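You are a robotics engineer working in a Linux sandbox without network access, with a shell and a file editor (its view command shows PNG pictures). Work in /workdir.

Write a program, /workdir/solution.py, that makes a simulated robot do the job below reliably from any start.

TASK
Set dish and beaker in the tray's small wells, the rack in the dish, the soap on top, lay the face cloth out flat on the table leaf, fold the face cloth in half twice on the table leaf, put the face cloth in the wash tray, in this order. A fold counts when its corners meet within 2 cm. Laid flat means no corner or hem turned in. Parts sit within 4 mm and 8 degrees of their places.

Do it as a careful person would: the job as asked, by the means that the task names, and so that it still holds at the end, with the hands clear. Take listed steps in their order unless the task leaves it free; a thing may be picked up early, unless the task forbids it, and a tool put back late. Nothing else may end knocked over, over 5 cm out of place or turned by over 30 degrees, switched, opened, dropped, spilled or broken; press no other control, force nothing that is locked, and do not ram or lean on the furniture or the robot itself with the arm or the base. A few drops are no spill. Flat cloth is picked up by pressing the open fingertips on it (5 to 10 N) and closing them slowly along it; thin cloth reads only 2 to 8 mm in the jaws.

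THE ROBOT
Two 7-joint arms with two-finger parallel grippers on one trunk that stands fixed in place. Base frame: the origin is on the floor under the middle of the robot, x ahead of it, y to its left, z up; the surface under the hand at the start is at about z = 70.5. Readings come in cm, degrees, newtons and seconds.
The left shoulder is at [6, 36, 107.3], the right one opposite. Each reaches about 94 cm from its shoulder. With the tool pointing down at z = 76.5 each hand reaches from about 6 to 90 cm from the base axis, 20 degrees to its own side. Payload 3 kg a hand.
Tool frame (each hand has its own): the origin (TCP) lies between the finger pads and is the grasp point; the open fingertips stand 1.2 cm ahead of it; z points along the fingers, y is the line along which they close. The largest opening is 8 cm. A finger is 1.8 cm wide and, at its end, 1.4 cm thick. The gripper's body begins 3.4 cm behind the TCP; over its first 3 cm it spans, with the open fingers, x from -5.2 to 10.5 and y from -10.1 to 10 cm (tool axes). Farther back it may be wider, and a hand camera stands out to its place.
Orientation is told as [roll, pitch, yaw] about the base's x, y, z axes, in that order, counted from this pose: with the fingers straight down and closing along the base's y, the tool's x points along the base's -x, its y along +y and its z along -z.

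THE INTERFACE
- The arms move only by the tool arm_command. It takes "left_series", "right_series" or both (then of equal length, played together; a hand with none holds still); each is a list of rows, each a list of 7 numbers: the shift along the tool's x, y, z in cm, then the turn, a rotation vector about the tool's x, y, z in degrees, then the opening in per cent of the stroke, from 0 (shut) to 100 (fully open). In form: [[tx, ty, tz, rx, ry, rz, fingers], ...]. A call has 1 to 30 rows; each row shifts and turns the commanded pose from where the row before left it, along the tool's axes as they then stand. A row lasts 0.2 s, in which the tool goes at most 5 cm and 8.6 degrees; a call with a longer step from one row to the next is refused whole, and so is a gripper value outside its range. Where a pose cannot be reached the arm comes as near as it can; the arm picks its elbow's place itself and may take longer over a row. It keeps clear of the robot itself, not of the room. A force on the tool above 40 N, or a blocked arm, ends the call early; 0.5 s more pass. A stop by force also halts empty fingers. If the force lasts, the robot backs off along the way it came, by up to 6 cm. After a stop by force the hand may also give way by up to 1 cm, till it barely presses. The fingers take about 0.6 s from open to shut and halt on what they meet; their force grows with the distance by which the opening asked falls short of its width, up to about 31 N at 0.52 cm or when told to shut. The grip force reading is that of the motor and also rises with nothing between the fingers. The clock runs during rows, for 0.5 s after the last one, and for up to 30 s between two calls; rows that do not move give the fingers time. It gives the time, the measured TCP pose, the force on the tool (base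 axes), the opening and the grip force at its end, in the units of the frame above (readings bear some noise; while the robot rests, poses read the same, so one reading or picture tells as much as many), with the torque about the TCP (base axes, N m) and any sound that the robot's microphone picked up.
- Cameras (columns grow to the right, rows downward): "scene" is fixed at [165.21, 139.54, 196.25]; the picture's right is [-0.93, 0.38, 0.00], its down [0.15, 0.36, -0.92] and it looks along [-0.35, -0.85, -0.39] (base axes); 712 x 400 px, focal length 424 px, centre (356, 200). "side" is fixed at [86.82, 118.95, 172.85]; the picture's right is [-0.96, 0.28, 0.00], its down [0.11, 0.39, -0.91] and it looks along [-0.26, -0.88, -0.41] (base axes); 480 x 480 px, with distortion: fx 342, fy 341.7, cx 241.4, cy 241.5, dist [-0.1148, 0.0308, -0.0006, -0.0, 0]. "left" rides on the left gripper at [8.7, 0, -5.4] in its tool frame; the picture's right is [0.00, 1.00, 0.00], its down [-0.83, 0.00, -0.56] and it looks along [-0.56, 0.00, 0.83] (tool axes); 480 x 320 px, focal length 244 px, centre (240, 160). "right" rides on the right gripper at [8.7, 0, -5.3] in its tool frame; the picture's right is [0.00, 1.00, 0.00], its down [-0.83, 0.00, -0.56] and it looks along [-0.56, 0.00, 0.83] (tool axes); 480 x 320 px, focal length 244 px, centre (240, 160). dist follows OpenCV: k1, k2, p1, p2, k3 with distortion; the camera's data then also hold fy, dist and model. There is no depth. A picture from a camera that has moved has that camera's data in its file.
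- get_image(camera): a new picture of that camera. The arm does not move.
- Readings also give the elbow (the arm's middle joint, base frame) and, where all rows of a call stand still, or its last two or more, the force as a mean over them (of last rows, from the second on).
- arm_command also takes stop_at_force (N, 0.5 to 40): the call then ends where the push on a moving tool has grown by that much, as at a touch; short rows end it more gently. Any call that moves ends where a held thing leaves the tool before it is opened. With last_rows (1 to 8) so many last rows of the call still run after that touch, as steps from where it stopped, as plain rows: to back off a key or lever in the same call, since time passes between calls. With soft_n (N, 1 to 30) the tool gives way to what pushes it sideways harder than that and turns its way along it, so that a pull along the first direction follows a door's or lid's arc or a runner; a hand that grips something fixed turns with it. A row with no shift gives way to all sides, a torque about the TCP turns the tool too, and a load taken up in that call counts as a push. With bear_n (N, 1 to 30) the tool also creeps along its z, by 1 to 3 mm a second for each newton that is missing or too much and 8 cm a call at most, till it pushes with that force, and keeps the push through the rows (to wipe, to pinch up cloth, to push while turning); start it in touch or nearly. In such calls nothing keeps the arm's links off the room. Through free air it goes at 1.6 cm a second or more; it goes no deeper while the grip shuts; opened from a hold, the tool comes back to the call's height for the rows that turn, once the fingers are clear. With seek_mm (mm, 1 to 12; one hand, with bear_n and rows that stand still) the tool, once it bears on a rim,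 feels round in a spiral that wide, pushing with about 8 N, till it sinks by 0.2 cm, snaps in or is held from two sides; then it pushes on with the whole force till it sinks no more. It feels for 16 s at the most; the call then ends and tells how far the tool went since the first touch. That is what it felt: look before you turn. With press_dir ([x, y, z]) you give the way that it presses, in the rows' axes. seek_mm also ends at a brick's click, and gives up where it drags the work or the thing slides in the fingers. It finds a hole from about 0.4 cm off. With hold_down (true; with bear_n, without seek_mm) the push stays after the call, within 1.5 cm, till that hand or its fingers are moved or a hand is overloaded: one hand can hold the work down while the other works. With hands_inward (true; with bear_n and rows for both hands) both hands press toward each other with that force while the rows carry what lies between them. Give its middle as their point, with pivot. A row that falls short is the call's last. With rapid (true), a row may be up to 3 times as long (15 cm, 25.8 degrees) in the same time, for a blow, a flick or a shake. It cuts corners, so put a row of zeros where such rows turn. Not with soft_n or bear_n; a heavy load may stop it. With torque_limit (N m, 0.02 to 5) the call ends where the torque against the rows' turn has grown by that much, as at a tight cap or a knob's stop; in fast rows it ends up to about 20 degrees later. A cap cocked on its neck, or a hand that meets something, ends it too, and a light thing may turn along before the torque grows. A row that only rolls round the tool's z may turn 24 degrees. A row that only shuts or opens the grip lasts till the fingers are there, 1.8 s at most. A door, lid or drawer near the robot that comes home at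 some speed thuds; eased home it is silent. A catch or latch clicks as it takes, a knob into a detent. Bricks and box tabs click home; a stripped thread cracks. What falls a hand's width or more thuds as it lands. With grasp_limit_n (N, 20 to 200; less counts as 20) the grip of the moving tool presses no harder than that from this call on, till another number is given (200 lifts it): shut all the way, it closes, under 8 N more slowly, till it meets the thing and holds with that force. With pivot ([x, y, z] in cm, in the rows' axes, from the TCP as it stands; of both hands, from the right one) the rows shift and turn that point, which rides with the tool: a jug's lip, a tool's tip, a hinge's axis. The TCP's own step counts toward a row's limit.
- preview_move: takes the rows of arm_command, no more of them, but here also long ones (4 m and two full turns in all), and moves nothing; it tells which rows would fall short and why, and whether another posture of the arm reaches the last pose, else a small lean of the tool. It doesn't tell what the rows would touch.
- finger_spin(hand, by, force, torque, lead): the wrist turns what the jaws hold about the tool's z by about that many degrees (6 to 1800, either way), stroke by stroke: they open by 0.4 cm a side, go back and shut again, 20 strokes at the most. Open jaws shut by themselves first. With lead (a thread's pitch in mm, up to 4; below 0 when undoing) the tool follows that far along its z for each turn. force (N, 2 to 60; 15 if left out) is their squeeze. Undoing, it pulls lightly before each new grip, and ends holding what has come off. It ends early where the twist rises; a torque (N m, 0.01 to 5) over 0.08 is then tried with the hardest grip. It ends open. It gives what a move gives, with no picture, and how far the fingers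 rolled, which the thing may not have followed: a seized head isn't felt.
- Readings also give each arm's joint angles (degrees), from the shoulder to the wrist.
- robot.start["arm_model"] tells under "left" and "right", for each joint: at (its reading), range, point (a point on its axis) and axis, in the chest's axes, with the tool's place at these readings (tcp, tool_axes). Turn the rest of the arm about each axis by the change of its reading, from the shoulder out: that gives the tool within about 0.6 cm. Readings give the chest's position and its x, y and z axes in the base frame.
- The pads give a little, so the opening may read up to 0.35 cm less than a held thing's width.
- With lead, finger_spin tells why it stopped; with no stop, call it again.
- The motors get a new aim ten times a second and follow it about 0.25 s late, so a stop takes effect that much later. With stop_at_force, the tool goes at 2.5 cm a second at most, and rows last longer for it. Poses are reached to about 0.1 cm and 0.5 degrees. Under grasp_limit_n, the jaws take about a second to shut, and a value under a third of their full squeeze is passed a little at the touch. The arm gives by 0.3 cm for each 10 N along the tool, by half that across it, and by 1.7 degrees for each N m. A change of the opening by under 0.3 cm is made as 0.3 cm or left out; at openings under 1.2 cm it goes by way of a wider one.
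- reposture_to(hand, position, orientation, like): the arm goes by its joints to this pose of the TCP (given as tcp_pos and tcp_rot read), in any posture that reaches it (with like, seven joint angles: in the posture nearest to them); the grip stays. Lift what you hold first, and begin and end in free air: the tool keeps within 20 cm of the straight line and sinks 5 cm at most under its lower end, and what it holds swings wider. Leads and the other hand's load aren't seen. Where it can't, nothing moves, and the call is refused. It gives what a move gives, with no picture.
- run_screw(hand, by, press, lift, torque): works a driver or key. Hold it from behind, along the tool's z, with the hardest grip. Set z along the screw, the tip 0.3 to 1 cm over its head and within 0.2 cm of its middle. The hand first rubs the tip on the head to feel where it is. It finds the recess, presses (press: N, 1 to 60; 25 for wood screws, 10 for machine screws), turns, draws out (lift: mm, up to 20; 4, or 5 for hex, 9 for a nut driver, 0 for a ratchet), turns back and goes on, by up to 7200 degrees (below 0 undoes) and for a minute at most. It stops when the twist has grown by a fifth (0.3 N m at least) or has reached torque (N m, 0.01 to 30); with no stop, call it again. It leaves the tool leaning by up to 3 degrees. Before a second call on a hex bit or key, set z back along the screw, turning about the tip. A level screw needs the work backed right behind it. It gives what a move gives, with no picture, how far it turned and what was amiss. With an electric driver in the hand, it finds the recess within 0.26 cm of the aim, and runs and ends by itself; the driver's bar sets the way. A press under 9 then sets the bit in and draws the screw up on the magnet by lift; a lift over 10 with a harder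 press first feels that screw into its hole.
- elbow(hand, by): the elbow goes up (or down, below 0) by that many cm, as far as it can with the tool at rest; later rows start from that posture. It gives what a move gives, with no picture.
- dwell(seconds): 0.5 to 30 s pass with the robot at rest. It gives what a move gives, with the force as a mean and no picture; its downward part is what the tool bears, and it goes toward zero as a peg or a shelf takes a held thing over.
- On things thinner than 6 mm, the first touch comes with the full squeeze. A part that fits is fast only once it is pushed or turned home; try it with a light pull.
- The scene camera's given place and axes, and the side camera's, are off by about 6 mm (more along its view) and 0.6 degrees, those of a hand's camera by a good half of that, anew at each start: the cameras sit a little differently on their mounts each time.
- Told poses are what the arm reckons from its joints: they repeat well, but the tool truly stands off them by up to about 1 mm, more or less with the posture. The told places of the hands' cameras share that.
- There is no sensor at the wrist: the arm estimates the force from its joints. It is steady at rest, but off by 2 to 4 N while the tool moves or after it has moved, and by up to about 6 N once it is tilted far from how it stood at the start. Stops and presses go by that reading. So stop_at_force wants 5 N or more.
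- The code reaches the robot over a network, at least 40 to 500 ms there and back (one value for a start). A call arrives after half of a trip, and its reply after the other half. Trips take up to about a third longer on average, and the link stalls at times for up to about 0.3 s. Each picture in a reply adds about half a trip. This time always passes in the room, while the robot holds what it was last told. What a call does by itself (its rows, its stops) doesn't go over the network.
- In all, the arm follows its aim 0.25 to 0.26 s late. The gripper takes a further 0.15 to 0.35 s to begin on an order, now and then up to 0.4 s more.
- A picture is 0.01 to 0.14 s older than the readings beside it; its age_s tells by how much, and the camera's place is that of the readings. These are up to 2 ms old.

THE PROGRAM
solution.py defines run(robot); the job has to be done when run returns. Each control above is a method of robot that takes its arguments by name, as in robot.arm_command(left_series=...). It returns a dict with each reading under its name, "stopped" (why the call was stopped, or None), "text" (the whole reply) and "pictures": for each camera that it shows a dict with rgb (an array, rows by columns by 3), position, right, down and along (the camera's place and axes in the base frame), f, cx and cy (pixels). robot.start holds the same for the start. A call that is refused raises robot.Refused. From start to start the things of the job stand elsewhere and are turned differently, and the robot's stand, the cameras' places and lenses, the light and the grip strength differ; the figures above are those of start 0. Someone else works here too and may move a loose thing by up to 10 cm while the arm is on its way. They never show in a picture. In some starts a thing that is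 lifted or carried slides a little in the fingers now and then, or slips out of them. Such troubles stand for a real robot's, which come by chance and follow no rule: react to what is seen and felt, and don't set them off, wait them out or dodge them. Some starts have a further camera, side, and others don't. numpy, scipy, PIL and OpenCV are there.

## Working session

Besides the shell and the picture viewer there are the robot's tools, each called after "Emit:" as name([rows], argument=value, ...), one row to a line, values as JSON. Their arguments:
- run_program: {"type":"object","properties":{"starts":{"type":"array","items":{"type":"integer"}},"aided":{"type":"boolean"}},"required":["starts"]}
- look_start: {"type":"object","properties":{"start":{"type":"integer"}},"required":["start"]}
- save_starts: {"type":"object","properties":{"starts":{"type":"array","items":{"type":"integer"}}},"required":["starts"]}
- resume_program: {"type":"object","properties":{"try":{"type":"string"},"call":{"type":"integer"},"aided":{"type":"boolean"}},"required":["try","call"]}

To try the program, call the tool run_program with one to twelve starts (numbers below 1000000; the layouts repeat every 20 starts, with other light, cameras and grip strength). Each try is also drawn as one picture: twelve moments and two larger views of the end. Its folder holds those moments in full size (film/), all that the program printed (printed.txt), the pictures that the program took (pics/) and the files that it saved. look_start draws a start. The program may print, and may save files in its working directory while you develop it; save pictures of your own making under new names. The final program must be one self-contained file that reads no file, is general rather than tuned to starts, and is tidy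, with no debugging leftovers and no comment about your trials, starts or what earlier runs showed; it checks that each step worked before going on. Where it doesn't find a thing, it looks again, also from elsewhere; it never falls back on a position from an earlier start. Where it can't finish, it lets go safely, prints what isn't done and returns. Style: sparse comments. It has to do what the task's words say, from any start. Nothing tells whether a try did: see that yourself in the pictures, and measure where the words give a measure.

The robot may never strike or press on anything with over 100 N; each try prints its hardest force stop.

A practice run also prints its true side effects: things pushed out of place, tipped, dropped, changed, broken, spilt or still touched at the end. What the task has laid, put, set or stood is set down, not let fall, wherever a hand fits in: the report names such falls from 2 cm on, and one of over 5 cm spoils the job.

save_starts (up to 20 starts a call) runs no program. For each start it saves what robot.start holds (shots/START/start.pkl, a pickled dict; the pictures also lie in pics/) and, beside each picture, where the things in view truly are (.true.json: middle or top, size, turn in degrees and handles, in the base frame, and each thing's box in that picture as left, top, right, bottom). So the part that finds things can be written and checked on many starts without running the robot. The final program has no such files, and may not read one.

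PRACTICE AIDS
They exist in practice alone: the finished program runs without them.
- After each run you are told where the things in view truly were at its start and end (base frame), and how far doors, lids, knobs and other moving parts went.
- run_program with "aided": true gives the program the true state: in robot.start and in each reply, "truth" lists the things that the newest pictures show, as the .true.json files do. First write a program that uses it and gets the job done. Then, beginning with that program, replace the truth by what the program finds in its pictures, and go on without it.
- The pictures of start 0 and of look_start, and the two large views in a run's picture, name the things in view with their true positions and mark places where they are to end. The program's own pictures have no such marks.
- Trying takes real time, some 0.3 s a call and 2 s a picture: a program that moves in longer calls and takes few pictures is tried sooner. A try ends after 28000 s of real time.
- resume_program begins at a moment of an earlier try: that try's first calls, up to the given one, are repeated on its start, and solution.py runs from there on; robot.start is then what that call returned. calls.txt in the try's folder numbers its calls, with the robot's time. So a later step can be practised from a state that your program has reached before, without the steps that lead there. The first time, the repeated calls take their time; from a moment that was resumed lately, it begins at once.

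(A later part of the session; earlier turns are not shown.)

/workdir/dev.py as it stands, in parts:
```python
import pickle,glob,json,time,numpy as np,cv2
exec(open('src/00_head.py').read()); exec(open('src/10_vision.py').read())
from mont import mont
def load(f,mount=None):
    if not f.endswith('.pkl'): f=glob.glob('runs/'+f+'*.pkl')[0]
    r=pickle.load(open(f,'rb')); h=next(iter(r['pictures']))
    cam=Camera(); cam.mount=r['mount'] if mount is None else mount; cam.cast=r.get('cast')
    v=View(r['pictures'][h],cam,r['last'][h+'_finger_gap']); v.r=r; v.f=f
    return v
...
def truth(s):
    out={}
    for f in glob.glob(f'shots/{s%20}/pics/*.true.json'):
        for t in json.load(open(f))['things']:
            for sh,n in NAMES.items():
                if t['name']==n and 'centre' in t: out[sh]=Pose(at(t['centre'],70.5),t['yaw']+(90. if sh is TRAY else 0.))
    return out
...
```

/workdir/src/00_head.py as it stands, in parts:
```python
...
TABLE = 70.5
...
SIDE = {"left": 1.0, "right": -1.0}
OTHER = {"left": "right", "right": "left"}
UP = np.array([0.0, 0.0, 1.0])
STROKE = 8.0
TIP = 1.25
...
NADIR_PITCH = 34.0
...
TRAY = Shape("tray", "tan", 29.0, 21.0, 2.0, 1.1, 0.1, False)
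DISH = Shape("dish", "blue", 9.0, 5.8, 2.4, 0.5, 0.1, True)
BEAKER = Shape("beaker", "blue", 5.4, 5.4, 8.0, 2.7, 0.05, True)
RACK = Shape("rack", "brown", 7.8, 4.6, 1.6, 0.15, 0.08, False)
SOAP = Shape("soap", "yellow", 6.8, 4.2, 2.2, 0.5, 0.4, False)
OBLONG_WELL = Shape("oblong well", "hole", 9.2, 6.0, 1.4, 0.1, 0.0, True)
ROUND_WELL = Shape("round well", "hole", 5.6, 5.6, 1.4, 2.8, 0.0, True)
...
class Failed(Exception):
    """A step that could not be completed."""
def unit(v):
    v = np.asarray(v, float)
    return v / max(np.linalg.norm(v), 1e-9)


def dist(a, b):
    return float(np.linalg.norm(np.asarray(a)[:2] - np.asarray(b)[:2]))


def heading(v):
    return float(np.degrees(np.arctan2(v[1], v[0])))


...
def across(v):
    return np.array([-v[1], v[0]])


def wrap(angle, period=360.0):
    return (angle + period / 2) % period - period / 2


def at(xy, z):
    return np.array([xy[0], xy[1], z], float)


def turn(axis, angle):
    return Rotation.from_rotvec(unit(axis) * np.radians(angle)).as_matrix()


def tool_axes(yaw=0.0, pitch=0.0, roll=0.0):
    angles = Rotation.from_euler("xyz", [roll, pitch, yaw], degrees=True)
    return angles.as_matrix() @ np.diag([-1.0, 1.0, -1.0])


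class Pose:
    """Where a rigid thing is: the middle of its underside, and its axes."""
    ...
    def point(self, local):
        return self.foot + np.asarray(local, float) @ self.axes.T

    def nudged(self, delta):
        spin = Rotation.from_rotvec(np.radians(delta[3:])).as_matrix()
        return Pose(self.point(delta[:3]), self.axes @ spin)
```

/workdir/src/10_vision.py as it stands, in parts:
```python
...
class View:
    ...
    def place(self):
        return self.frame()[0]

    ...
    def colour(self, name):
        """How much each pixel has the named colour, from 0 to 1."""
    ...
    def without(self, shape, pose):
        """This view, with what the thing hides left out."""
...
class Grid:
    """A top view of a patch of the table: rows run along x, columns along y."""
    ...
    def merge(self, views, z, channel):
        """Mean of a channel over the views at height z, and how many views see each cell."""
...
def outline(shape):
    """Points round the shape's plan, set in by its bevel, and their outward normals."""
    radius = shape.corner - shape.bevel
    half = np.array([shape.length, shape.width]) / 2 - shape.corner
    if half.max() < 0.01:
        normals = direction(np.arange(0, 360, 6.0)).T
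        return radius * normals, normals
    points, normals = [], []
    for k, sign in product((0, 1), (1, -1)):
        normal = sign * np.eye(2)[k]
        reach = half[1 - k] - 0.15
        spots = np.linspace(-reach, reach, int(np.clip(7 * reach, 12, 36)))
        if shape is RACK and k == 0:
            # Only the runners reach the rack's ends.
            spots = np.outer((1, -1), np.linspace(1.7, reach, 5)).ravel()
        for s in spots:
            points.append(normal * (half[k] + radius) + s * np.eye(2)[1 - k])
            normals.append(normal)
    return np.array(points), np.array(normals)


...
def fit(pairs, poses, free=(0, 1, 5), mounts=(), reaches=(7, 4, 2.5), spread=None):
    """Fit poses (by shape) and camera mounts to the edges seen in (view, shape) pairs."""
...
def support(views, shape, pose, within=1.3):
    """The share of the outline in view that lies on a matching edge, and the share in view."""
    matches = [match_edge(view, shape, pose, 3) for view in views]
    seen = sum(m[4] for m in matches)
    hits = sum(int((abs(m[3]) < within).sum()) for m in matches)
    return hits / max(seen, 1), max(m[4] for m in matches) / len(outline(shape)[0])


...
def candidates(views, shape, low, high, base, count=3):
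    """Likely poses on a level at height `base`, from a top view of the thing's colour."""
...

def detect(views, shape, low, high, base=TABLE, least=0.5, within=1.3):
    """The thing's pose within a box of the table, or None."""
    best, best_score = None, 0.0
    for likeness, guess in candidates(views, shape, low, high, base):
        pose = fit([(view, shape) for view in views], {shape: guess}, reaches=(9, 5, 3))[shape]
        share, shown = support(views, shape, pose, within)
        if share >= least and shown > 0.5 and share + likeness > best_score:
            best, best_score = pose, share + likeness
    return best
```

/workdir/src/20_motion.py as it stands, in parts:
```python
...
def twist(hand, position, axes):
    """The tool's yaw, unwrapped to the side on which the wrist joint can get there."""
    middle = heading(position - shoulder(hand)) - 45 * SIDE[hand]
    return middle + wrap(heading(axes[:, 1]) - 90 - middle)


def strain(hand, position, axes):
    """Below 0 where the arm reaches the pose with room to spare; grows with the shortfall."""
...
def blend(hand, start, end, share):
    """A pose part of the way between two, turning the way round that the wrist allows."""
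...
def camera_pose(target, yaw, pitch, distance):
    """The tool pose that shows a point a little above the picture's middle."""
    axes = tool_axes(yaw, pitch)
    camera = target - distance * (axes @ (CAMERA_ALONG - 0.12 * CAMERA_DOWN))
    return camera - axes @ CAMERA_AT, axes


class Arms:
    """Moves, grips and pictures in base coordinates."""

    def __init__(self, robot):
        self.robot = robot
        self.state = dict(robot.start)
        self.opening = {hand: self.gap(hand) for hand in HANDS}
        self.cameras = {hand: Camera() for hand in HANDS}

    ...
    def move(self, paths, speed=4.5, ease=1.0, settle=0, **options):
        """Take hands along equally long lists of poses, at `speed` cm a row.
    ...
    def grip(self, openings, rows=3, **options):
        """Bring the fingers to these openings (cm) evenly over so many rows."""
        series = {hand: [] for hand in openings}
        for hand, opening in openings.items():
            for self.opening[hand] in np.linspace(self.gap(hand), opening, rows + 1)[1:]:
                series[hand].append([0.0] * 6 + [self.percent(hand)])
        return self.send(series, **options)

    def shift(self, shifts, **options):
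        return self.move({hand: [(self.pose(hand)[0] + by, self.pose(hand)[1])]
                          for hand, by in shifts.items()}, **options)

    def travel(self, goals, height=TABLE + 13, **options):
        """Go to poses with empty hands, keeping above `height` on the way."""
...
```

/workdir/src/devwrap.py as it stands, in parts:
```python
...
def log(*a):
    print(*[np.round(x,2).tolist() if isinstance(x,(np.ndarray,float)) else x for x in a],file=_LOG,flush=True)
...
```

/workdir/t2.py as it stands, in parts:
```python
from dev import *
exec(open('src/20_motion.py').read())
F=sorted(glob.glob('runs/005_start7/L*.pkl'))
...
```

View /workdir/v/a.png

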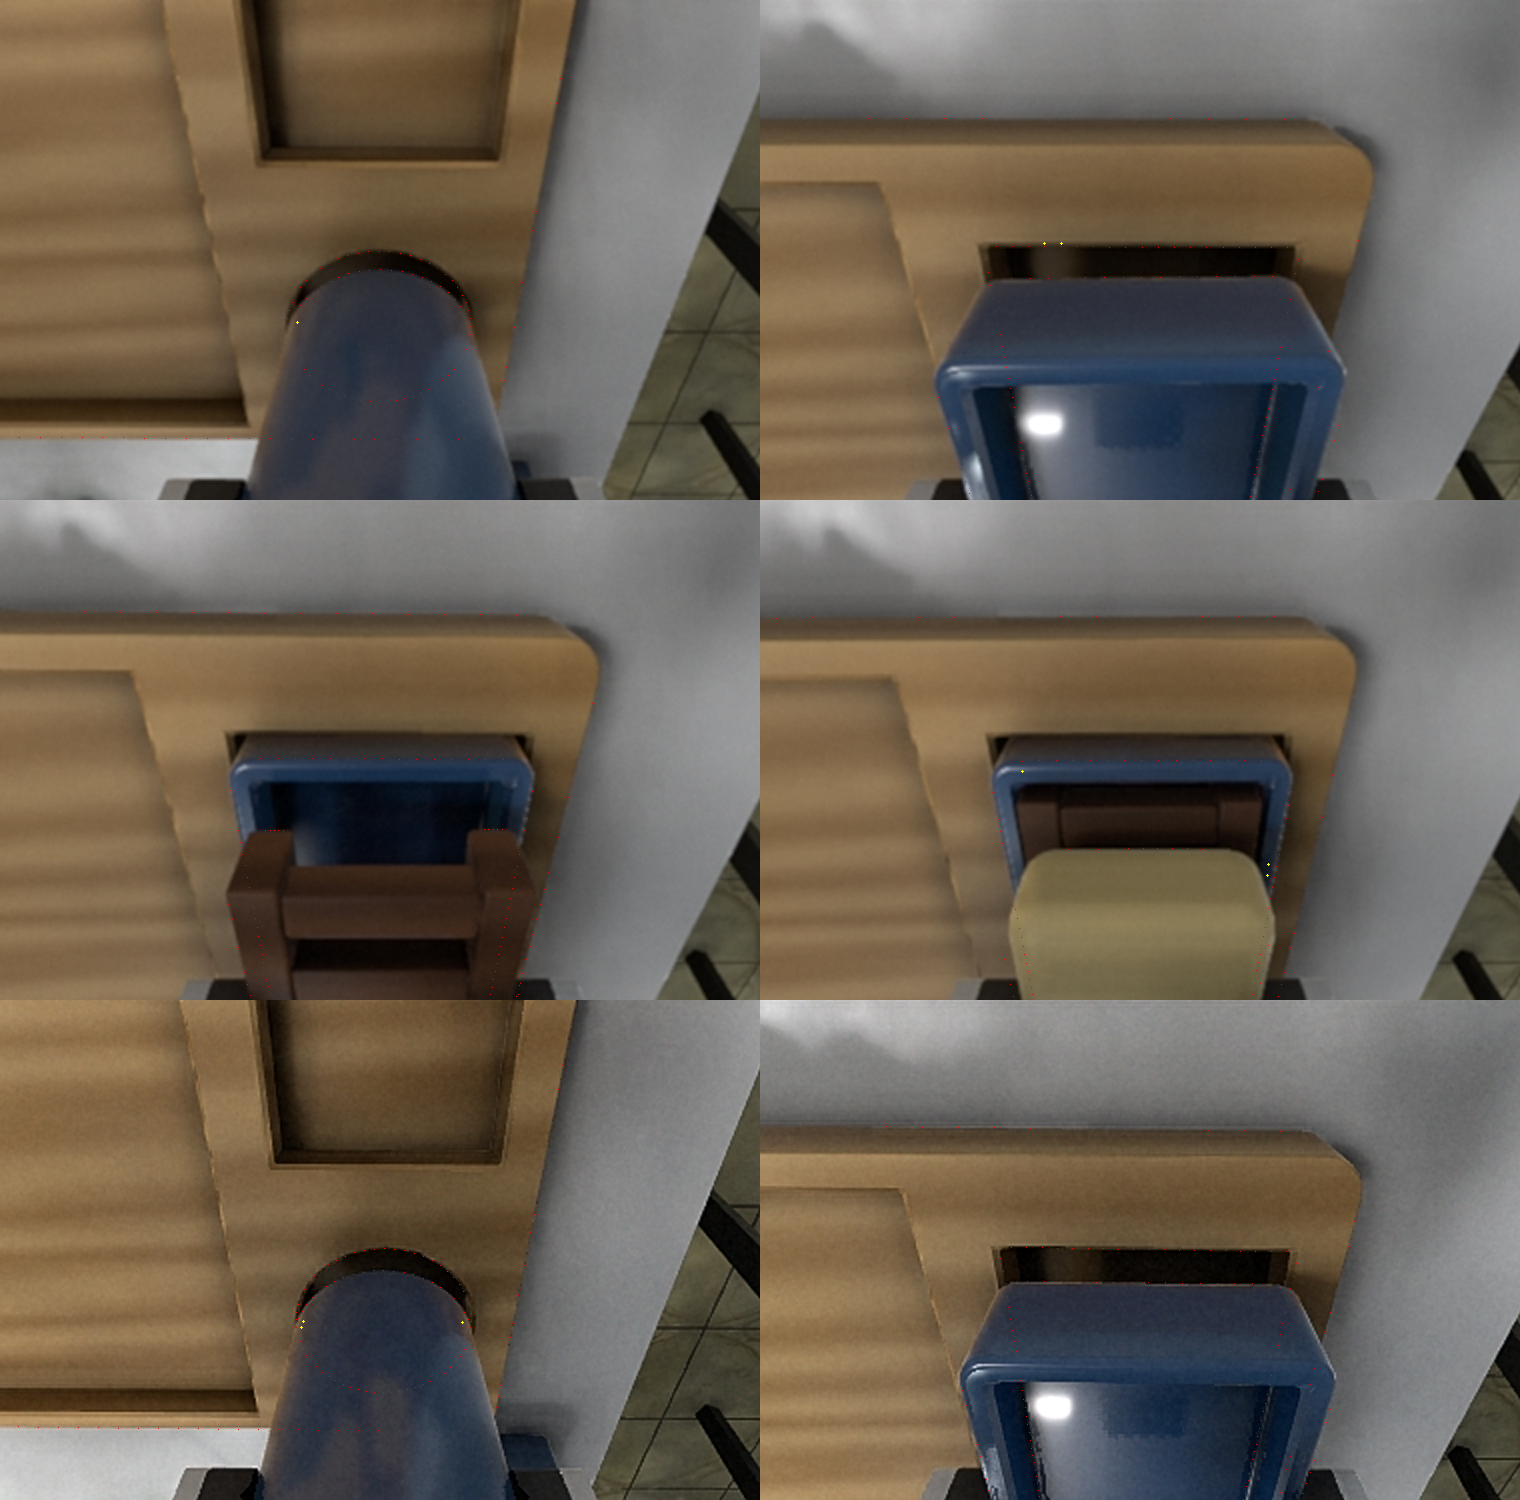

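```bash
cd /workdir && python3 - <<'E'
p='src/10_vision.py'; s=open(p).read()
s=s.replace('if shape is RACK and k == 0','if shape.name == "rack" and k == 0')
a=s.index('def detect(')
s=s[:a]+'''def detect(views, shape, low, high, levels=(TABLE,), within=1.3, taken=()):
    """The thing's pose within a box of the table, away from spots already taken, or None.

    With several levels to try, its height and tilt are fitted too.
    """
    best, best_score = None, 0.0
    pairs, free = [(view, shape) for view in views], range(6) if len(levels) > 1 else (0, 1, 5)
    for base in levels:
        for likeness, guess in candidates(views, shape, low, high, base):
            if any(dist(guess.foot, spot) < 3 for spot in taken):
                continue
            pose = fit(pairs, {shape: guess}, free, reaches=(9, 5, 3), spread=(3, 3, 1, 6, 6, 20))[shape]
            share, shown = support(views, shape, pose, within)
            if share >= 0.5 and shown > 0.5 and share + likeness / 2 > best_score:
                best, best_score = pose, share + likeness / 2
    return best


'''
open(p,'w').write(s)

p='src/20_motion.py'; s=open(p).read()
s=s.replace('''class Arms:''','''def parked(hand):
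    return np.array([40.0, 52.0 * SIDE[hand], 100.0]), tool_axes()


class Arms:''')
s=s.rstrip()+'''

    def go(self, hand, goal, **options):
        """Send one empty hand to a pose while the other one makes room."""
        goals = {hand: goal}
        if dist(self.pose(OTHER[hand])[0], parked(OTHER[hand])[0]) > 2:
            goals[OTHER[hand]] = parked(OTHER[hand])
        return self.travel(goals, **options)

    def inspect(self, hand, target, distance, yaw=0.0, pitch=NADIR_PITCH):
        """A picture of a point, from as steeply above as the arm's reach allows."""
        poses = [camera_pose(target, yaw, p, distance) for p in np.arange(pitch, -30, -7)]
        self.opening[hand] = STROKE
        self.go(hand, min(poses, key=lambda pose: max(strain(hand, *pose), 0)))
        return self.look(hand)

    def lower(self, hand, z, speed=0.3):
        """Go straight down to a height or to a touch; returns how far it fell short."""
        position, axes = self.pose(hand)
        self.move({hand: [(at(position, z), axes)]}, speed=speed, ease=0, stop_at_force=6)
        return self.pose(hand)[0][2] - z


'''
open(p,'w').write(s)
E
cat > src/30_parts.py <<'E'
# ---------------------------------------------------------------- the small parts

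# A seat's spot in the tray, its floor and rim over the table, and the thing that forms it.
Seat = namedtuple("Seat", "spot floor rim socket")
SEATS = {
    DISH: Seat((10.4, 4.04), 0.6, 2.0, OBLONG_WELL),
    BEAKER: Seat((10.4, -5.7), 0.6, 2.0, ROUND_WELL),
    RACK: Seat((10.4, 4.04), 1.8, 3.0, DISH),
    SOAP: Seat((10.4, 4.04), 3.4, 3.4, DISH),
}
# Height of the TCP over a part's underside when it is gripped.
GRIP_HEIGHT = {DISH: 2.3, BEAKER: 6.0, RACK: 1.8, SOAP: 1.9}
WELL_FLOOR = TABLE + 0.6
LARGE_WELL = (-4.0, 0.0)
LEVELS = (TABLE, WELL_FLOOR + 0.3, TABLE + 2.0, TABLE + 3.2)
BODY_HEIGHT = 3.4


def box_distance(points, low, high):
    """Distance of points from a box in the plane; below 0 inside it."""
    beyond = np.maximum(np.array(low) - points[..., :2], points[..., :2] - np.array(high))
    return np.linalg.norm(np.maximum(beyond, 0), axis=-1) + np.minimum(beyond.max(axis=-1), 0)


def route(start, goal, toll):
    """The cheapest smooth way between two points of the plane, given a toll for each spot."""
    count = max(2, int(dist(start, goal) / 1.5))
    aside = np.arange(-20, 20.1, 0.5)
    spots = np.linspace(start, goal, count + 1)[:, None] + aside[:, None] * across(unit(goal - start))
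    steps = np.hypot(dist(start, goal) / count, aside[:, None] - aside)
    steps[steps > 4.5] = 1e6
    cost, choices = np.where(aside == 0, 0, 1e6), []
    for tolls in toll(spots[1:]):
        options = cost + steps * (1 + tolls[:, None])
        choices.append(options.argmin(axis=1))
        cost = options.min(axis=1)
    lanes = [len(aside) // 2]
    for choice in reversed(choices):
        lanes.insert(0, choice[lanes[0]])
    way = spots[np.arange(count + 1), lanes]
    way[1:-1] = (way[:-2] + 2 * way[1:-1] + way[2:]) / 4
    return way


class Parts:
    """Finds the tray and the small parts, and puts each part in its seat."""

    def __init__(self, arms):
        self.arms = arms
        self.poses = {}
        self.seated = []
        self.cloth = np.zeros((0, 2))

    @property
    def tray(self):
        return self.poses[TRAY]

    def seat_pose(self, shape, height=None):
        seat = SEATS[shape]
        return Pose(self.tray.point([*seat.spot, seat.floor if height is None else height]),
                    self.tray.yaw - 90)

    # ---- finding

    def find_tray(self):
        """Find the tray, and calibrate the left camera on it."""
        arms = self.arms
        for spot in ((57, 18), (52, 32), (62, 0), (50, -15)):
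            views = [arms.inspect("left", at(spot, TABLE), 49)]
            tray = detect(views, TRAY, np.subtract(spot, 22), np.add(spot, 26), within=3)
            if tray is None:
                continue
            views += [arms.inspect("left", tray.foot + (ahead, 0, 0), distance, yaw, pitch)
                      for ahead, distance, yaw, pitch in ((4, 30, 0, 20), (0, 30, -90, 20), (2, 34, -170, 5))]
            tray = fit([(view, TRAY) for view in views], {TRAY: Pose(tray.foot, wrap(tray.yaw, 180))},
                       mounts=[arms.cameras["left"].mount], reaches=(10, 5, 3, 2))[TRAY]
            if support(views, TRAY, tray)[0] > 0.6:
                self.poses[TRAY] = tray
                return
        raise Failed("the tray was not found")

    def survey(self):
        """Find the parts, and calibrate the right camera on them."""
        arms = self.arms
        self.find_tray()
        middle = self.tray.foot + (6, -28, 0)
        views = [arms.inspect("left", middle, 32, -90, 13), arms.inspect("left", middle, 40)]
        for shape in SEATS:
            pose = detect(views, shape, middle - (20, 32, 0), middle + (16, 20, 0))
            if pose is not None:
                self.poses[shape] = pose
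        grid = Grid(middle - (35, 35, 0), middle + (15, 30, 0), 1.0)
        green, seen = grid.merge(views, TABLE + 2, lambda v: v.colour("green"))
        self.cloth = grid.xy[ndimage.binary_erosion((green > 0.4) & (seen > 0.5), iterations=2)]
        found = {shape: pose for shape, pose in self.poses.items() if shape is not TRAY}
        if len(found) > 1:
            middle = at(np.mean([pose.foot for pose in found.values()], axis=0), TABLE)
            views += [arms.inspect("right", middle, 36), arms.inspect("right", middle, 30, 90, 13)]
            self.poses.update(fit(list(product(views, found)), found,
                                  mounts=[arms.cameras["right"].mount], reaches=(9, 5, 3, 2)))

    def find(self, shape):
        """Look for a part, first where it was last seen, then along the leaf."""
        spots = [(self.poses.pop(shape).foot, 28)] if shape in self.poses else []
        spots += [(self.tray.foot + (4, y, 0), 38) for y in (-22, 0, -46, -70)]
        taken = [self.poses[other].foot for other in self.seated if other.colour == shape.colour]
        for spot, distance in spots:
            hand = "left" if spot[1] > -8 else "right"
            views = [self.arms.inspect(hand, at(spot, TABLE), distance, yaw, pitch)
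                     for yaw, pitch in ((0, NADIR_PITCH), (-70 * SIDE[hand], 13))]
            pose = detect(views, shape, spot - 0.55 * distance, spot + 0.55 * distance, LEVELS, taken=taken)
            if pose is not None:
                self.poses[shape] = self.settled(views, shape, pose)
                return
        raise Failed(f"the {shape.name} was not found")

    def settled(self, views, shape, pose):
        """The pose put level on a known floor, if it is near enough to one."""
        floor = min((TABLE, WELL_FLOOR, TABLE + TRAY.height), key=lambda z: abs(z - pose.foot[2]))
        if box_distance((pose.foot - self.tray.foot) @ self.tray.axes, (-14.5, -10.5), (14.5, 10.5)) > 0:
            floor = TABLE
        if pose.tilt > 5 or abs(floor - pose.foot[2]) > 0.5:
            return pose
        return fit([(view, shape) for view in views], {shape: Pose(at(pose.foot, floor), pose.yaw)})[shape]

    # ---- gripping

    def clearance(self, shape, position, axes):
        """Least distance between the other things and the gripper, opened for this part."""
        least = 20.0
        for other, pose in self.poses.items():
            plan = outline(other)[0]
            points = (pose.point(np.c_[plan, np.full(len(plan), other.height)]) - position) @ axes
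            rise = -points[:, 2].min()
            if other is shape or rise < -TIP:
                continue
            span = shape.width / 2 + 2.2 + max(rise, 0)
            low, high = ((-5.2, -10.1), (10.5, 10.1)) if rise > BODY_HEIGHT - 0.4 else ((-1, -span), (1, span))
            least = min(least, box_distance(points, low, high).min())
        return least

    def grasp(self, hand, shape, pose):
        """The best tool pose for gripping a part, how far it is out of reach, and its clearance."""
        position = pose.point([0, 0, GRIP_HEIGHT[shape]])
        options = []
        for yaw in range(0, 360, 15) if shape is BEAKER else (0, 180):
            axes = pose.axes @ tool_axes(yaw)
            reach = max(strain(hand, position + rise * UP, axes) for rise in (0, 8))
            room = self.clearance(shape, position, axes)
            detour = abs(twist(hand, position, axes) + 90 * SIDE[hand]) / 100
            cost = 20 * max(reach, 0) + 10 * max(0.3 - room, 0) - min(room, 2) + detour
            options.append((cost, (position, axes), reach, room))
        return min(options, key=lambda option: option[0])[1:]

    def holds(self, hand, shape):
        return abs(self.arms.gap(hand) - shape.width + 0.1) < 0.45

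    def pick(self, hand, shape):
        """Grip a part where it lies. False if it isn't there or isn't held."""
        arms, pose = self.arms, self.poses[shape]
        position, axes = self.grasp(hand, shape, pose)[0]
        arms.opening[hand] = STROKE
        over = shape.height - GRIP_HEIGHT[shape]
        arms.go(hand, (position - (over + 7) * axes[:, 2], axes))
        for _ in range(2):
            view = arms.look(hand)
            pose = fit([(view, shape)], {shape: pose}, reaches=(12, 6, 3))[shape]
            if support([view], shape, pose, 2)[0] < 0.45:
                return False
            self.poses[shape] = pose
            position = pose.point([0, 0, GRIP_HEIGHT[shape]])
            if shape is not BEAKER:
                axes = pose.axes @ tool_axes(0 if axes[:, 1] @ pose.axes[:, 1] > 0 else 180)
            arms.opening[hand] = shape.width + 1.2
            if not arms.move({hand: [(position - (over + 3) * axes[:, 2], axes)]}, speed=2):
                return False
        arms.move({hand: [(position, axes)]}, speed=0.5, ease=0, stop_at_force=7)
        if np.linalg.norm(arms.pose(hand)[0] - position) < 0.35:
            arms.grip({hand: 0}, rows=5)
            if self.holds(hand, shape):
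                return True
        self.release(hand, shape)
        return False

    def release(self, hand, shape):
        arms = self.arms
        arms.grip({hand: shape.width + 1.0})
        position, axes = arms.pose(hand)
        arms.move({hand: [(position + 3.5 * UP, axes)]}, speed=1.5)
        arms.opening[hand] = STROKE
        arms.shift({hand: (shape.height - GRIP_HEIGHT[shape] + 4) * UP})

    def in_hand(self, hand, shape, below):
        """The pose of a part held level, `below` the TCP."""
        position, axes = self.arms.pose(hand)
        return Pose(position - below * UP, heading(axes[:, 1]) - 90)

    def carry(self, hand, shape, goal):
        """Take a held part low over the table, round the beaker and the cloth, to above a pose."""
        arms = self.arms
        position, axes = arms.pose(hand)
        height = max(goal.foot[2] + 1 + GRIP_HEIGHT[shape], TABLE + 3.1 + GRIP_HEIGHT[shape],
                     WELL_FLOOR + BEAKER.height + 0.7 - BODY_HEIGHT, position[2] + 1.5)

        def toll(spots):
            cost = np.maximum(abs(spots[..., 0] - self.tray.foot[0] - 1) - 12, 0)
            if shape is not BEAKER and BEAKER in self.poses:
                cost += 3 * np.maximum(11 - np.linalg.norm(spots - self.poses[BEAKER].foot[:2], axis=-1), 0)
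            if len(self.cloth):
                gap = np.linalg.norm(spots[..., None, :] - self.cloth[::3], axis=-1).min(axis=-1)
                cost += 0.5 * np.maximum(5 - gap, 0)
            return cost

        way = route(position[:2], goal.foot[:2], toll)
        start, end = (at(position, height), axes), (at(goal.foot, height), tool_axes(goal.yaw))
        shares = np.clip(np.linspace(0, 1.3, len(way)), 0, 1)
        path = [(at(xy, height), blend(hand, start, end, share)[1]) for xy, share in zip(way, shares)]
        for leg, speed in (([start], 1.5), (path, 3.0)):
            arrived = arms.move({hand: leg}, speed=speed)
            if not (arrived and self.holds(hand, shape)):
                self.put_down(hand, shape)
                return False
            self.poses[shape] = self.in_hand(hand, shape, GRIP_HEIGHT[shape])
        return True

    def put_down(self, hand, shape):
        """Set down what is still held, wherever the hand is, and let go."""
        here = self.in_hand(hand, shape, GRIP_HEIGHT[shape])
        if self.holds(hand, shape):
            self.arms.lower(hand, TABLE + GRIP_HEIGHT[shape] - 0.1)
        else:
            here.foot = (2 * here.foot + self.poses[shape].foot) / 3
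        self.poses[shape] = here
        self.release(hand, shape)

    # ---- placing

    def free_spot(self, hand, shape):
        """A pose on the leaf where a part can wait, with room for the left hand to take it."""
        options = []
        for x, y, yaw in product(range(-6, 14, 2), range(-56, -16, 2), (-90, -45, 0, 45)):
            pose = Pose(self.tray.foot + (x, y, 0), float(yaw))
            position, axes = pose.point([0, 0, GRIP_HEIGHT[shape]]), tool_axes(yaw)
            reach = max(strain(h, position + 8 * UP, axes) for h in {hand, "left"})
            gaps = [dist(pose.foot, p.foot) - 5 for other, p in self.poses.items() if other is not shape]
            gaps += [np.linalg.norm(self.cloth - pose.foot[:2], axis=1).min(initial=20) - 2]
            cost = 5 * max(reach + 2, 0) + 2 * max(6 - min(gaps), 0) + abs(yaw) / 90
            options.append((cost + dist(pose.foot, self.poses[shape].foot) / 20, pose, position, axes))
        options.sort(key=lambda option: option[0])
        return min(options[:40], key=lambda option:
                   option[0] + 10 * max(1 - self.clearance(shape, *option[2:]), 0))[1]

    def shift_part(self, hand, shape, goal):
        """Move a part to a waiting place."""
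        if self.pick(hand, shape) and self.carry(hand, shape, goal):
            self.arms.lower(hand, goal.foot[2] + GRIP_HEIGHT[shape] - 0.05, speed=0.4)
            self.release(hand, shape)
            self.poses[shape] = goal
        else:
            self.find(shape)

    def misfit(self, shape, below):
        """From one picture: how far the held part has to shift and turn to be over its seat."""
        view, socket = self.arms.look("left"), SEATS[shape].socket
        look = shape._replace(colour="cool", glossy=False) if shape.glossy else shape
        held = fit([(view, look)], {look: self.in_hand("left", shape, below)},
                   spread=(1, 0.05, 1, 1, 1, 1), reaches=(22, 10, 5, 3))[look]
        view = view.without(shape, held)
        tray = fit([(view, TRAY)], {TRAY: self.tray}, spread=(1, 1, 1, 1, 1, 1.5), reaches=(12, 6, 3))[TRAY]
        if support([view], TRAY, tray, 2)[0] < 0.4:
            return None
        self.poses[TRAY] = tray
        seat = fit([(view, socket)], {socket: self.seat_pose(shape, WELL_FLOOR - TABLE)},
                   spread=(0.1, 0.1, 1, 1, 1, 0.5), reaches=(6, 3))[socket]
        return at(seat.foot - held.foot, 0), 0 if shape is BEAKER else wrap(seat.yaw - held.yaw, 180)

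    def insert(self, shape):
        """Line the held part up by sight and lower it into its seat. False if it won't go in."""
        arms, seat, below = self.arms, SEATS[shape], GRIP_HEIGHT[shape]
        rim = TABLE + seat.rim
        for _ in range(6):
            position, axes = arms.pose("left")
            arms.move({"left": [(at(position, rim + below + 0.9), axes)]}, speed=1, settle=1)
            misfit = self.misfit(shape, below) if self.holds("left", shape) else None
            if misfit is None:
                return False
            position, axes = arms.pose("left")
            arms.move({"left": [(position + misfit[0], turn(UP, misfit[1]) @ axes)]}, speed=1, ease=0)
            if np.linalg.norm(misfit[0]) > 0.4:
                continue
            end = max(TABLE + seat.floor + below - 0.05, rim + TIP + 0.1)
            short = arms.lower("left", end, speed=0.25)
            if shape is SOAP or short < 0.4 * (rim + below - end):
                return True
            below = arms.pose("left")[0][2] - rim
        return False

    def sits(self, shape):
        """Whether the part is seen in its seat, from where the left hand stands."""
        view, seat = self.arms.look("left"), self.seat_pose(shape)
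        # Only the top of the rack shows over the dish's rim.
        sunk = 1.2 if shape is RACK else 0.0
        look = shape._replace(height=shape.height - sunk)
        pose = fit([(view, look)], {look: Pose(seat.foot + sunk * UP, seat.axes)}, reaches=(9, 5, 3))[look]
        self.poses[shape] = Pose(pose.foot - sunk * UP, pose.axes)
        square = shape is BEAKER or abs(wrap(pose.yaw - seat.yaw, 180)) < 5
        return support([view], look, pose, 2)[0] > 0.5 and dist(pose.foot, seat.foot) < 0.33 and square

    def seat(self, shape):
        if shape not in self.poses:
            self.find(shape)
        for _ in range(10):
            _, reach, room = self.grasp("left", shape, self.poses[shape])
            if reach > 0 and self.grasp("right", shape, self.poses[shape])[1] < reach:
                self.shift_part("right", shape, self.free_spot("right", shape))
            elif room < 0.3 and self.beaker_in_way(shape):
                self.shift_part("left", BEAKER, Pose(self.tray.point([-5, 1, WELL_FLOOR - TABLE]), -90.0))
            elif not (self.pick("left", shape)
                      and self.carry("left", shape, self.seat_pose(shape, SEATS[shape].rim))):
                self.find(shape)
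            elif self.insert(shape):
                self.release("left", shape)
                if self.sits(shape):
                    self.seated.append(shape)
                    return
                self.find(shape)
            else:
                if self.holds("left", shape):
                    self.carry("left", shape, Pose(self.tray.point([*LARGE_WELL, 2]), -90.0))
                self.put_down("left", shape)
                self.find_tray()
                self.find(shape)
        raise Failed(f"the {shape.name} could not be seated")

    def beaker_in_way(self, shape):
        return (shape is DISH and BEAKER in self.poses and self.poses[BEAKER].foot[2] < TABLE + 0.3
                and dist(self.poses[BEAKER].foot, self.poses[DISH].foot) < 18)


E
cat > src/e5.py <<'E'
_misfit=Parts.misfit
def misfit(self,shape,below):
    r=_misfit(self,shape,below); log('misfit',shape.name,below,*(r or [None])); return r
Parts.misfit=misfit
_sits=Parts.sits
def sits(self,shape):
    r=_sits(self,shape); log('sits',shape.name,r,self.poses[shape].foot-self.seat_pose(shape).foot,self.poses[shape].yaw); return r
Parts.sits=sits
_find=Parts.find
def find(self,shape):
    _find(self,shape); p=self.poses[shape]; print('find',shape.name,p.foot.round(1),round(p.yaw),round(p.tilt))
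Parts.find=find
def run(robot):
    arms=Arms(robot); parts=Parts(arms)
    try:
        parts.survey()
        log('survey',*[(s.name,p.foot.round(2).tolist(),round(p.yaw,1)) for s,p in parts.poses.items()],arms.cameras['left'].mount,arms.cameras['right'].mount)
        for shape in SEATS: parts.seat(shape)
        arms.go('left',parked('left'))
        print('done',arms.state['clock'])
    except Failed as e: print('FAILED',e)
E
cat > b.sh <<'E'
#!/bin/sh
cd /workdir/src && cat 00_head.py 10_vision.py 20_motion.py 30_parts.py $( [ -f 40_cloth.py ] && echo 40_cloth.py ) devwrap.py "$@" > ../solution.py && python3 -m py_compile ../solution.py
E
chmod +x b.sh; ./b.sh e5.py
cat > t4.py <<'E'
from dev import *
np.set_printoptions(precision=2,suppress=True)
for d in ('004_start10','004_start17','005_start5','005_start7'):
    v=load(d+'/L000',np.zeros(6)); t=time.time(); p=detect([v],TRAY,(35,-4),(83,44),within=3); print(p.foot,p.yaw,support([v],TRAY,p,3),time.time()-t)
for d,fs in (('005_start7',[4,14,24,34]),('005_start5',[4,14,24,34])):
  T=truth(int(d[-1]))
  for f,s in zip(fs,(BEAKER,DISH,RACK,SOAP)):
    for k in (0,1):
      v=load(d+'/L%03d'%(f+k)); p=fit([(v,s)],{s:T[s].nudged(np.array([.3,.2,0,0,0,3]))},reaches=(12,6,3))[s]
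      print(d,s.name,p.foot-T[s].foot,round(wrap(p.yaw-T[s].yaw,180),1),np.round(support([v],s,p,2),2))
exec(open('src/20_motion.py').read()); exec(open('src/30_parts.py').read())
T=truth(7)
for f,s in zip((13,23,33,43),(BEAKER,DISH,RACK,SOAP)):
    v=load('005_start7/L%03d'%f)
    class A: 
        def look(self,h): return v
    P=Parts(A()); P.poses[TRAY]=T[TRAY]; print(s.name,P.sits(s),P.poses[s].foot-P.seat_pose(s).foot,P.poses[s].yaw)
E
python3 t4.py
```

```text
[44.05 26.7  70.5 ] 0.44893844303592184 (1.0, 1.0) 0.06357336044311523
[49.77 36.12 70.5 ] 0.035422916187149926 (1.0, 0.9027777777777778) 0.06591010093688965
[54.42 26.69 70.5 ] -0.3677903459690356 (1.0, 1.0) 0.0579228401184082
[59.98 31.64 70.5 ] 0.2218469300084677 (1.0, 0.8680555555555556) 0.05765700340270996
005_start7 beaker [0.06 0.   0.  ] -5.7 [0.92 1.  ]
005_start7 beaker [0.03 0.05 0.  ] 9.1 [0.6  0.95]
005_start7 dish [ 0.1 -0.   0. ] 0.2 [0.95 1.  ]
005_start7 dish [ 0.05 -0.03  0.  ] 0.5 [0.71 0.98]
005_start7 rack [ 0.09 -0.06  0.  ] -0.3 [1. 1.]
005_start7 rack [ 0.1  -0.09  0.  ] -0.4 [1.   0.96]
005_start7 soap [0.09 0.01 0.  ] -0.3 [1. 1.]
005_start7 soap [ 0.1  -0.01  0.  ] 0.1 [0.98 1.  ]
005_start5 beaker [-0.03  0.04  0.  ] -3.4 [0.97 1.  ]
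005_start5 beaker [0.09 0.02 0.  ] -13.0 [0.53 1.  ]
005_start5 dish [-0.01 -0.08  0.  ] -0.6 [0.82 1.  ]
005_start5 dish [ 0.04 -0.1   0.  ] -0.4 [0.77 1.  ]
005_start5 rack [-0.02  0.01  0.  ] 0.0 [0.99 1.  ]
005_start5 rack [0.01 0.03 0.  ] 0.1 [0.99 1.  ]
005_start5 soap [-0.01 -0.03  0.  ] -0.6 [0.92 1.  ]
005_start5 soap [-0.   -0.05  0.  ] 0.2 [0.81 1.  ]
beaker True [0.14 0.   0.  ] -97.38845411957332
dish True [0.16 0.01 0.  ] -89.20133907992587
rack True [ 0.08 -0.13  0.  ] -90.0396675470764
soap True [0.12 0.13 0.  ] -89.65878526321562
```

```bash
cd /workdir && sed -i 's/if support(\[view\], shape, pose, 2)\[0\] < 0.45:/if support([view], shape, pose, 3)[0] < 0.45:/' src/30_parts.py && ./b.sh e5.py
```

```text
(no output)
```

Emit:
run_program(starts=[4,9,5,13,19,15], aided=true)

```text
start 4: the program ran to its end; ended at 194 s after 123 calls; force stops 0; side effects: none; picture: runs/006_start4/film.png
truly, at the start (base frame, cm): soap dish middle [69.0, -5.7, 71.7], turned -103.0 degrees; soap rack middle [66.1, -28.9, 71.3], turned 17.0 degrees; bar of soap middle [60.0, -15.1, 71.6], turned -104.0 degrees; beaker middle [56.9, 0.9, 74.5], turned -102.0 degrees; face cloth middle [45.9, -8.1, 72.9], its own corners [[41.3, 4.1, 70.8], [39.1, -6.8, 70.8], [49.2, -21.7, 70.8], [44.8, 1.6, 75.7]], 27% lying open; table leaf top [55.5, -29.5, 70.5], turned -90.0 degrees; wash tray top [50.5, 16.5, 71.1], turned -90.0 degrees; wash tray middle [54.5, 16.5, 71.5], turned -90.0 degrees
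truly, at the end (base frame, cm): soap dish middle [64.8, 20.5, 72.3], turned -90.0 degrees; soap rack middle [64.8, 20.5, 73.1], turned 89.0 degrees; bar of soap middle [64.7, 20.5, 75.0], turned -90.0 degrees; beaker middle [64.8, 10.7, 75.1], turned -92.0 degrees; face cloth middle [45.9, -8.1, 72.9], its own corners [[41.3, 4.1, 70.8], [39.1, -6.8, 70.8], [49.1, -21.9, 70.8], [44.6, 1.5, 75.6]], 27% lying open; table leaf top [55.5, -29.5, 70.5], turned -90.0 degrees; wash tray top [50.4, 16.5, 71.1], turned -90.0 degrees
find soap [58.4 -5.4 70.5] 81 0
done 194.2

start 9: the program ran to its end; ended at 244 s after 159 calls; force stops 0; side effects: none; picture: runs/006_start9/film.png
truly, at the start (base frame, cm): soap dish middle [74.5, 3.1, 71.7], turned -87.0 degrees; soap rack middle [71.1, -10.3, 71.3], turned -92.0 degrees; bar of soap middle [64.7, -27.7, 71.6], turned 164.0 degrees; beaker middle [65.5, -0.6, 74.5], turned -108.0 degrees; face cloth middle [52.0, -9.5, 72.3], its own corners [[46.8, 2.7, 70.8], [44.0, -9.1, 70.9], [53.6, -23.3, 70.8], [56.1, 2.4, 70.9]], 36% lying open; table leaf top [60.5, -24.5, 70.5], turned -90.0 degrees; wash tray top [55.5, 21.5, 71.1], turned -90.0 degrees; wash tray middle [59.5, 21.5, 71.5], turned -90.0 degrees
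truly, at the end (base frame, cm): soap dish middle [69.7, 25.4, 72.3], turned -90.0 degrees; soap rack middle [69.8, 25.5, 73.1], turned 90.0 degrees; bar of soap middle [69.8, 25.6, 75.0], turned -89.0 degrees; beaker middle [69.8, 15.8, 75.1], turned -115.0 degrees; face cloth middle [52.0, -9.5, 72.3], its own corners [[46.8, 2.7, 70.8], [44.0, -9.1, 70.9], [53.6, -23.3, 70.8], [56.1, 2.4, 70.9]], 36% lying open; table leaf top [60.5, -24.5, 70.5], turned -90.0 degrees; wash tray top [55.4, 21.5, 71.1], turned -90.0 degrees
find soap [ 64.7 -27.6  70.2] 162 8
find soap [ 64.4 -27.7  70.5] 151 0
done 243.3

start 5: the program ran to its end; ended at 189 s after 127 calls; force stops 0; side effects: none; picture: runs/006_start5/film.png
truly, at the start (base frame, cm): soap dish middle [69.0, 9.4, 71.7], turned -94.0 degrees; soap rack middle [67.4, -9.7, 71.3], turned -87.0 degrees; bar of soap middle [59.8, -10.7, 71.6], turned -98.0 degrees; beaker middle [60.5, 9.2, 74.5], turned -98.0 degrees; face cloth middle [47.4, -3.1, 72.5], its own corners [[42.3, 8.6, 70.8], [39.1, -3.6, 71.0], [51.5, -17.1, 70.8], [49.4, 6.2, 71.6]], 34% lying open; table leaf top [55.5, -19.5, 70.5], turned -90.0 degrees; wash tray top [50.5, 26.5, 71.1], turned -90.0 degrees; wash tray middle [54.5, 26.5, 71.5], turned -90.0 degrees; cotton wipe middle [84.0, -23.3, 70.7], its own corners [[79.9, -28.3, 70.6], [86.4, -29.0, 70.8], [88.0, -18.3, 70.6], [81.5, -17.6, 70.7]], 100% lying open; cotton wipe middle [87.6, -35.3, 72.6], its own corners [[88.0, -39.6, 72.4], [91.3, -33.8, 72.4], [91.4, -33.5, 72.6], [88.2, -39.3, 72.7]], 57% lying open; cotton wipe middle [87.2, -35.1, 72.1], its own corners [[86.7, -30.9, 72.1], [83.5, -36.7, 72.0], [83.4, -36.9, 72.2], [86.6, -31.1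, 72.4]], 57% lying open; cotton wipe middle [87.5, -35.4, 71.5], its own corners [[88.1, -39.6, 71.4], [91.2, -33.8, 71.3], [91.3, -33.6, 71.6], [88.2, -39.4, 71.6]], 57% lying open
truly, at the end (base frame, cm): soap dish middle [64.8, 30.6, 72.3], turned -90.0 degrees; soap rack middle [64.9, 30.6, 73.1], turned 90.0 degrees; bar of soap middle [65.0, 30.4, 75.0], turned -90.0 degrees; beaker middle [64.9, 20.8, 75.1], turned -98.0 degrees; face cloth middle [47.4, -3.1, 72.5], its own corners [[42.3, 8.6, 70.8], [39.1, -3.6, 71.0], [51.5, -17.1, 70.8], [49.4, 6.2, 71.6]], 34% lying open; table leaf top [55.5, -19.5, 70.5], turned -90.0 degrees; wash tray top [50.5, 26.5, 71.1], turned -90.0 degrees; wash tray middle [54.5, 26.5, 71.5], turned -90.0 degrees
find dish [63.1  8.4 70.5] 80 0
done 189.0

start 13: the program ran to its end; ended at 199 s after 119 calls; force stops 0; side effects: none; picture: runs/006_start13/film.png
truly, at the start (base frame, cm): soap dish middle [59.4, -0.6, 71.7], turned -80.0 degrees; soap rack middle [43.1, -28.0, 71.3], turned -179.0 degrees; bar of soap middle [55.2, -10.6, 71.6], turned -14.0 degrees; beaker middle [47.3, -0.5, 74.5], turned -101.0 degrees; face cloth middle [35.7, -7.6, 72.5], its own corners [[32.5, 2.8, 70.8], [27.8, -7.3, 71.0], [39.8, -22.0, 70.8], [36.3, 2.8, 70.8]], 35% lying open; table leaf top [45.5, -29.5, 70.5], turned -90.0 degrees; wash tray top [40.5, 16.5, 71.1], turned -90.0 degrees; wash tray middle [44.5, 16.5, 71.5], turned -90.0 degrees; cotton wipe middle [74.0, -33.3, 70.7], its own corners [[69.9, -38.3, 70.6], [76.4, -39.0, 70.8], [78.0, -28.3, 70.6], [71.5, -27.6, 70.7]], 100% lying open
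truly, at the end (base frame, cm): soap dish middle [54.9, 20.5, 72.3], turned -90.0 degrees; soap rack middle [54.9, 20.5, 73.1], turned -90.0 degrees; bar of soap middle [54.9, 20.6, 75.0], turned -90.0 degrees; beaker middle [54.8, 10.8, 75.1], turned -98.0 degrees; face cloth middle [35.7, -7.6, 72.5], its own corners [[32.5, 2.8, 70.8], [27.8, -7.3, 71.0], [39.8, -22.0, 70.8], [36.3, 2.8, 70.8]], 35% lying open; table leaf top [45.5, -29.5, 70.5], turned -90.0 degrees; wash tray top [40.5, 16.5, 71.1], turned -90.0 degrees; cotton wipe middle [72.0, -62.5, 73.1], its own corners [[71.8, -66.7, 72.9], [75.9, -61.5, 72.9], [76.0, -61.3, 73.4], [72.0, -66.5, 73.2]], 58% lying open; cotton wipe middle [71.7, -62.3, 72.6], its own corners [[71.8, -58.1, 72.5], [67.7, -63.2, 72.5], [67.6, -63.5, 72.8], [71.7, -58.3, 72.8]], 58% lying open; cotton wipe middle [72.0, -62.5, 72.0], its own corners [[71.8, -66.8, 71.8], [75.9, -61.6, 71.8], [76.0, -61.4, 72.1], [72.0, -66.5, 72.1]], 58% lying open; cotton wipe middle [71.6, -62.4, 71.5], its own corners [[71.7, -58.2, 71.4], [67.7, -63.4, 71.3], [67.5, -63.6, 71.6], [71.5, -58.4, 71.7]], 58% lying open; cotton wipe middle [71.9, -62.6, 71.0], its own corners [[71.8, -66.8, 70.8], [75.8, -61.6, 70.8], [76.0, -61.4, 71.1], [71.9, -66.6, 71.1]], 58% lying open
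find soap [54.8 20.5 73.7] 90 1
done 198.4

start 19: the program ran to its end; ended at 179 s after 114 calls; force stops 0; side effects: none; picture: runs/006_start19/film.png
truly, at the start (base frame, cm): soap dish middle [79.4, 11.3, 71.7], turned -81.0 degrees; soap rack middle [71.9, -17.8, 71.3], turned -87.0 degrees; bar of soap middle [70.2, 4.5, 71.6], turned -90.0 degrees; beaker middle [66.9, 15.1, 74.5], turned -103.0 degrees; face cloth middle [58.2, -1.0, 72.4], its own corners [[51.2, 11.3, 70.8], [49.9, -1.4, 70.8], [64.6, -15.4, 70.8], [58.2, 7.5, 71.9]], 37% lying open; table leaf top [65.5, -14.5, 70.5], turned -90.0 degrees; wash tray top [60.5, 31.5, 71.1], turned -90.0 degrees; wash tray middle [64.5, 31.5, 71.5], turned -90.0 degrees; cotton wipe middle [94.0, -18.3, 70.7], its own corners [[89.9, -23.3, 70.6], [96.4, -23.9, 70.8], [98.1, -13.2, 70.6], [91.5, -12.6, 70.7]], 100% lying open
truly, at the end (base frame, cm): soap dish middle [74.8, 35.5, 72.3], turned -90.0 degrees; soap rack middle [74.9, 35.5, 73.1], turned 90.0 degrees; bar of soap middle [74.9, 35.6, 75.0], turned -90.0 degrees; beaker middle [74.9, 25.7, 75.1], turned -106.0 degrees; face cloth middle [58.3, -1.0, 72.4], its own corners [[51.2, 11.3, 70.8], [49.9, -1.3, 70.8], [64.8, -15.3, 70.8], [57.7, 8.0, 71.5]], 38% lying open; table leaf top [65.5, -14.5, 70.5], turned -90.0 degrees; wash tray top [60.5, 31.5, 71.1], turned -90.0 degrees; wash tray middle [64.5, 31.5, 71.5], turned -90.0 degrees
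done 179.0

start 15: the program ran to its end; ended at 175 s after 121 calls; force stops 0; side effects: none; picture: runs/006_start15/film.png
truly, at the start (base frame, cm): soap dish middle [58.6, -0.4, 71.7], turned -90.0 degrees; soap rack middle [51.9, -11.9, 71.3], turned -145.0 degrees; bar of soap middle [46.8, -29.6, 71.6], turned -32.0 degrees; beaker middle [49.5, 0.1, 74.5], turned -99.0 degrees; face cloth middle [38.1, -7.1, 72.3], its own corners [[34.3, 2.1, 70.8], [29.9, -9.1, 71.0], [42.4, -21.5, 70.8], [42.7, 5.2, 73.5]], 38% lying open; table leaf top [45.5, -29.5, 70.5], turned -90.0 degrees; wash tray top [40.5, 16.5, 71.1], turned -90.0 degrees; wash tray middle [44.5, 16.5, 71.5], turned -90.0 degrees; cotton wipe middle [74.0, -33.3, 70.7], its own corners [[69.9, -38.3, 70.6], [76.4, -39.0, 70.8], [78.0, -28.3, 70.6], [71.5, -27.6, 70.7]], 100% lying open; cotton wipe middle [77.6, -45.3, 72.6], its own corners [[78.0, -49.6, 72.4], [81.3, -43.8, 72.4], [81.4, -43.5, 72.6], [78.2, -49.3, 72.7]], 57% lying open; cotton wipe middle [77.2, -45.1, 72.1], its own corners [[76.7, -40.9, 72.1], [73.5, -46.7, 72.0], [73.4, -46.9, 72.2], [76.6, -41.1, 72.4]], 57% lying open; cotton wipe middle [77.5, -45.4, 71.5], its own corners [[78.1, -49.6, 71.4], [81.2, -43.8, 71.3], [81.3, -43.6, 71.6], [78.2, -49.4, 71.6]], 57% lying open; cotton wipe middle [77.2, -45.2, 71.0], its own corners [[76.7, -41.0, 70.9], [73.5, -46.8, 70.8], [73.4, -47.0, 71.1], [76.6, -41.2, 71.1]], 57% lying open; cotton wipe middle [76.9, -54.8, 73.1], its own corners [[76.9, -59.1, 72.9], [80.7, -53.7, 72.9], [80.9, -53.5, 73.2], [77.1, -58.9, 73.2]], 57% lying open; small drawer middle [79.2, -46.2, 71.9], turned -119.0 degrees; cotton wipe middle [76.6, -54.6, 72.6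], its own corners [[76.6, -50.4, 72.6], [72.7, -55.7, 72.4], [72.6, -56.0, 72.7], [76.5, -50.6, 72.9]], 58% lying open
truly, at the end (base frame, cm): soap dish middle [54.8, 20.6, 72.3], turned -89.0 degrees; soap rack middle [54.8, 20.6, 73.1], turned -90.0 degrees; bar of soap middle [55.0, 20.4, 75.0], turned 90.0 degrees; beaker middle [54.9, 10.8, 75.1], turned -110.0 degrees; face cloth middle [38.2, -7.1, 72.2], its own corners [[34.3, 2.1, 70.8], [29.9, -9.1, 71.0], [42.5, -21.5, 70.8], [43.9, 5.6, 72.0]], 39% lying open; table leaf top [45.5, -29.5, 70.5], turned -90.0 degrees; wash tray top [40.4, 16.5, 71.1], turned -90.0 degrees; cotton wipe middle [72.0, -62.5, 73.1], its own corners [[71.8, -66.7, 72.9], [75.9, -61.5, 72.9], [76.0, -61.3, 73.4], [72.0, -66.5, 73.2]], 58% lying open; cotton wipe middle [71.7, -62.3, 72.6], its own corners [[71.8, -58.1, 72.5], [67.7, -63.2, 72.5], [67.6, -63.5, 72.8], [71.7, -58.3, 72.8]], 58% lying open; cotton wipe middle [72.0, -62.5, 72.0], its own corners [[71.8, -66.8, 71.8], [75.9, -61.6, 71.8], [76.0, -61.4, 72.1], [72.0, -66.5, 72.1]], 58% lying open; cotton wipe middle [71.6, -62.4, 71.5], its own corners [[71.7, -58.2, 71.4], [67.7, -63.4, 71.3], [67.5, -63.6, 71.6], [71.5, -58.4, 71.7]], 58% lying open; cotton wipe middle [71.9, -62.6, 71.0], its own corners [[71.8, -66.8, 70.8], [75.8, -61.6, 70.8], [76.0, -61.4, 71.1], [71.9, -66.6, 71.1]], 58% lying open
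find beaker [39.1 15.  71.1] 6 0
done 174.9
```

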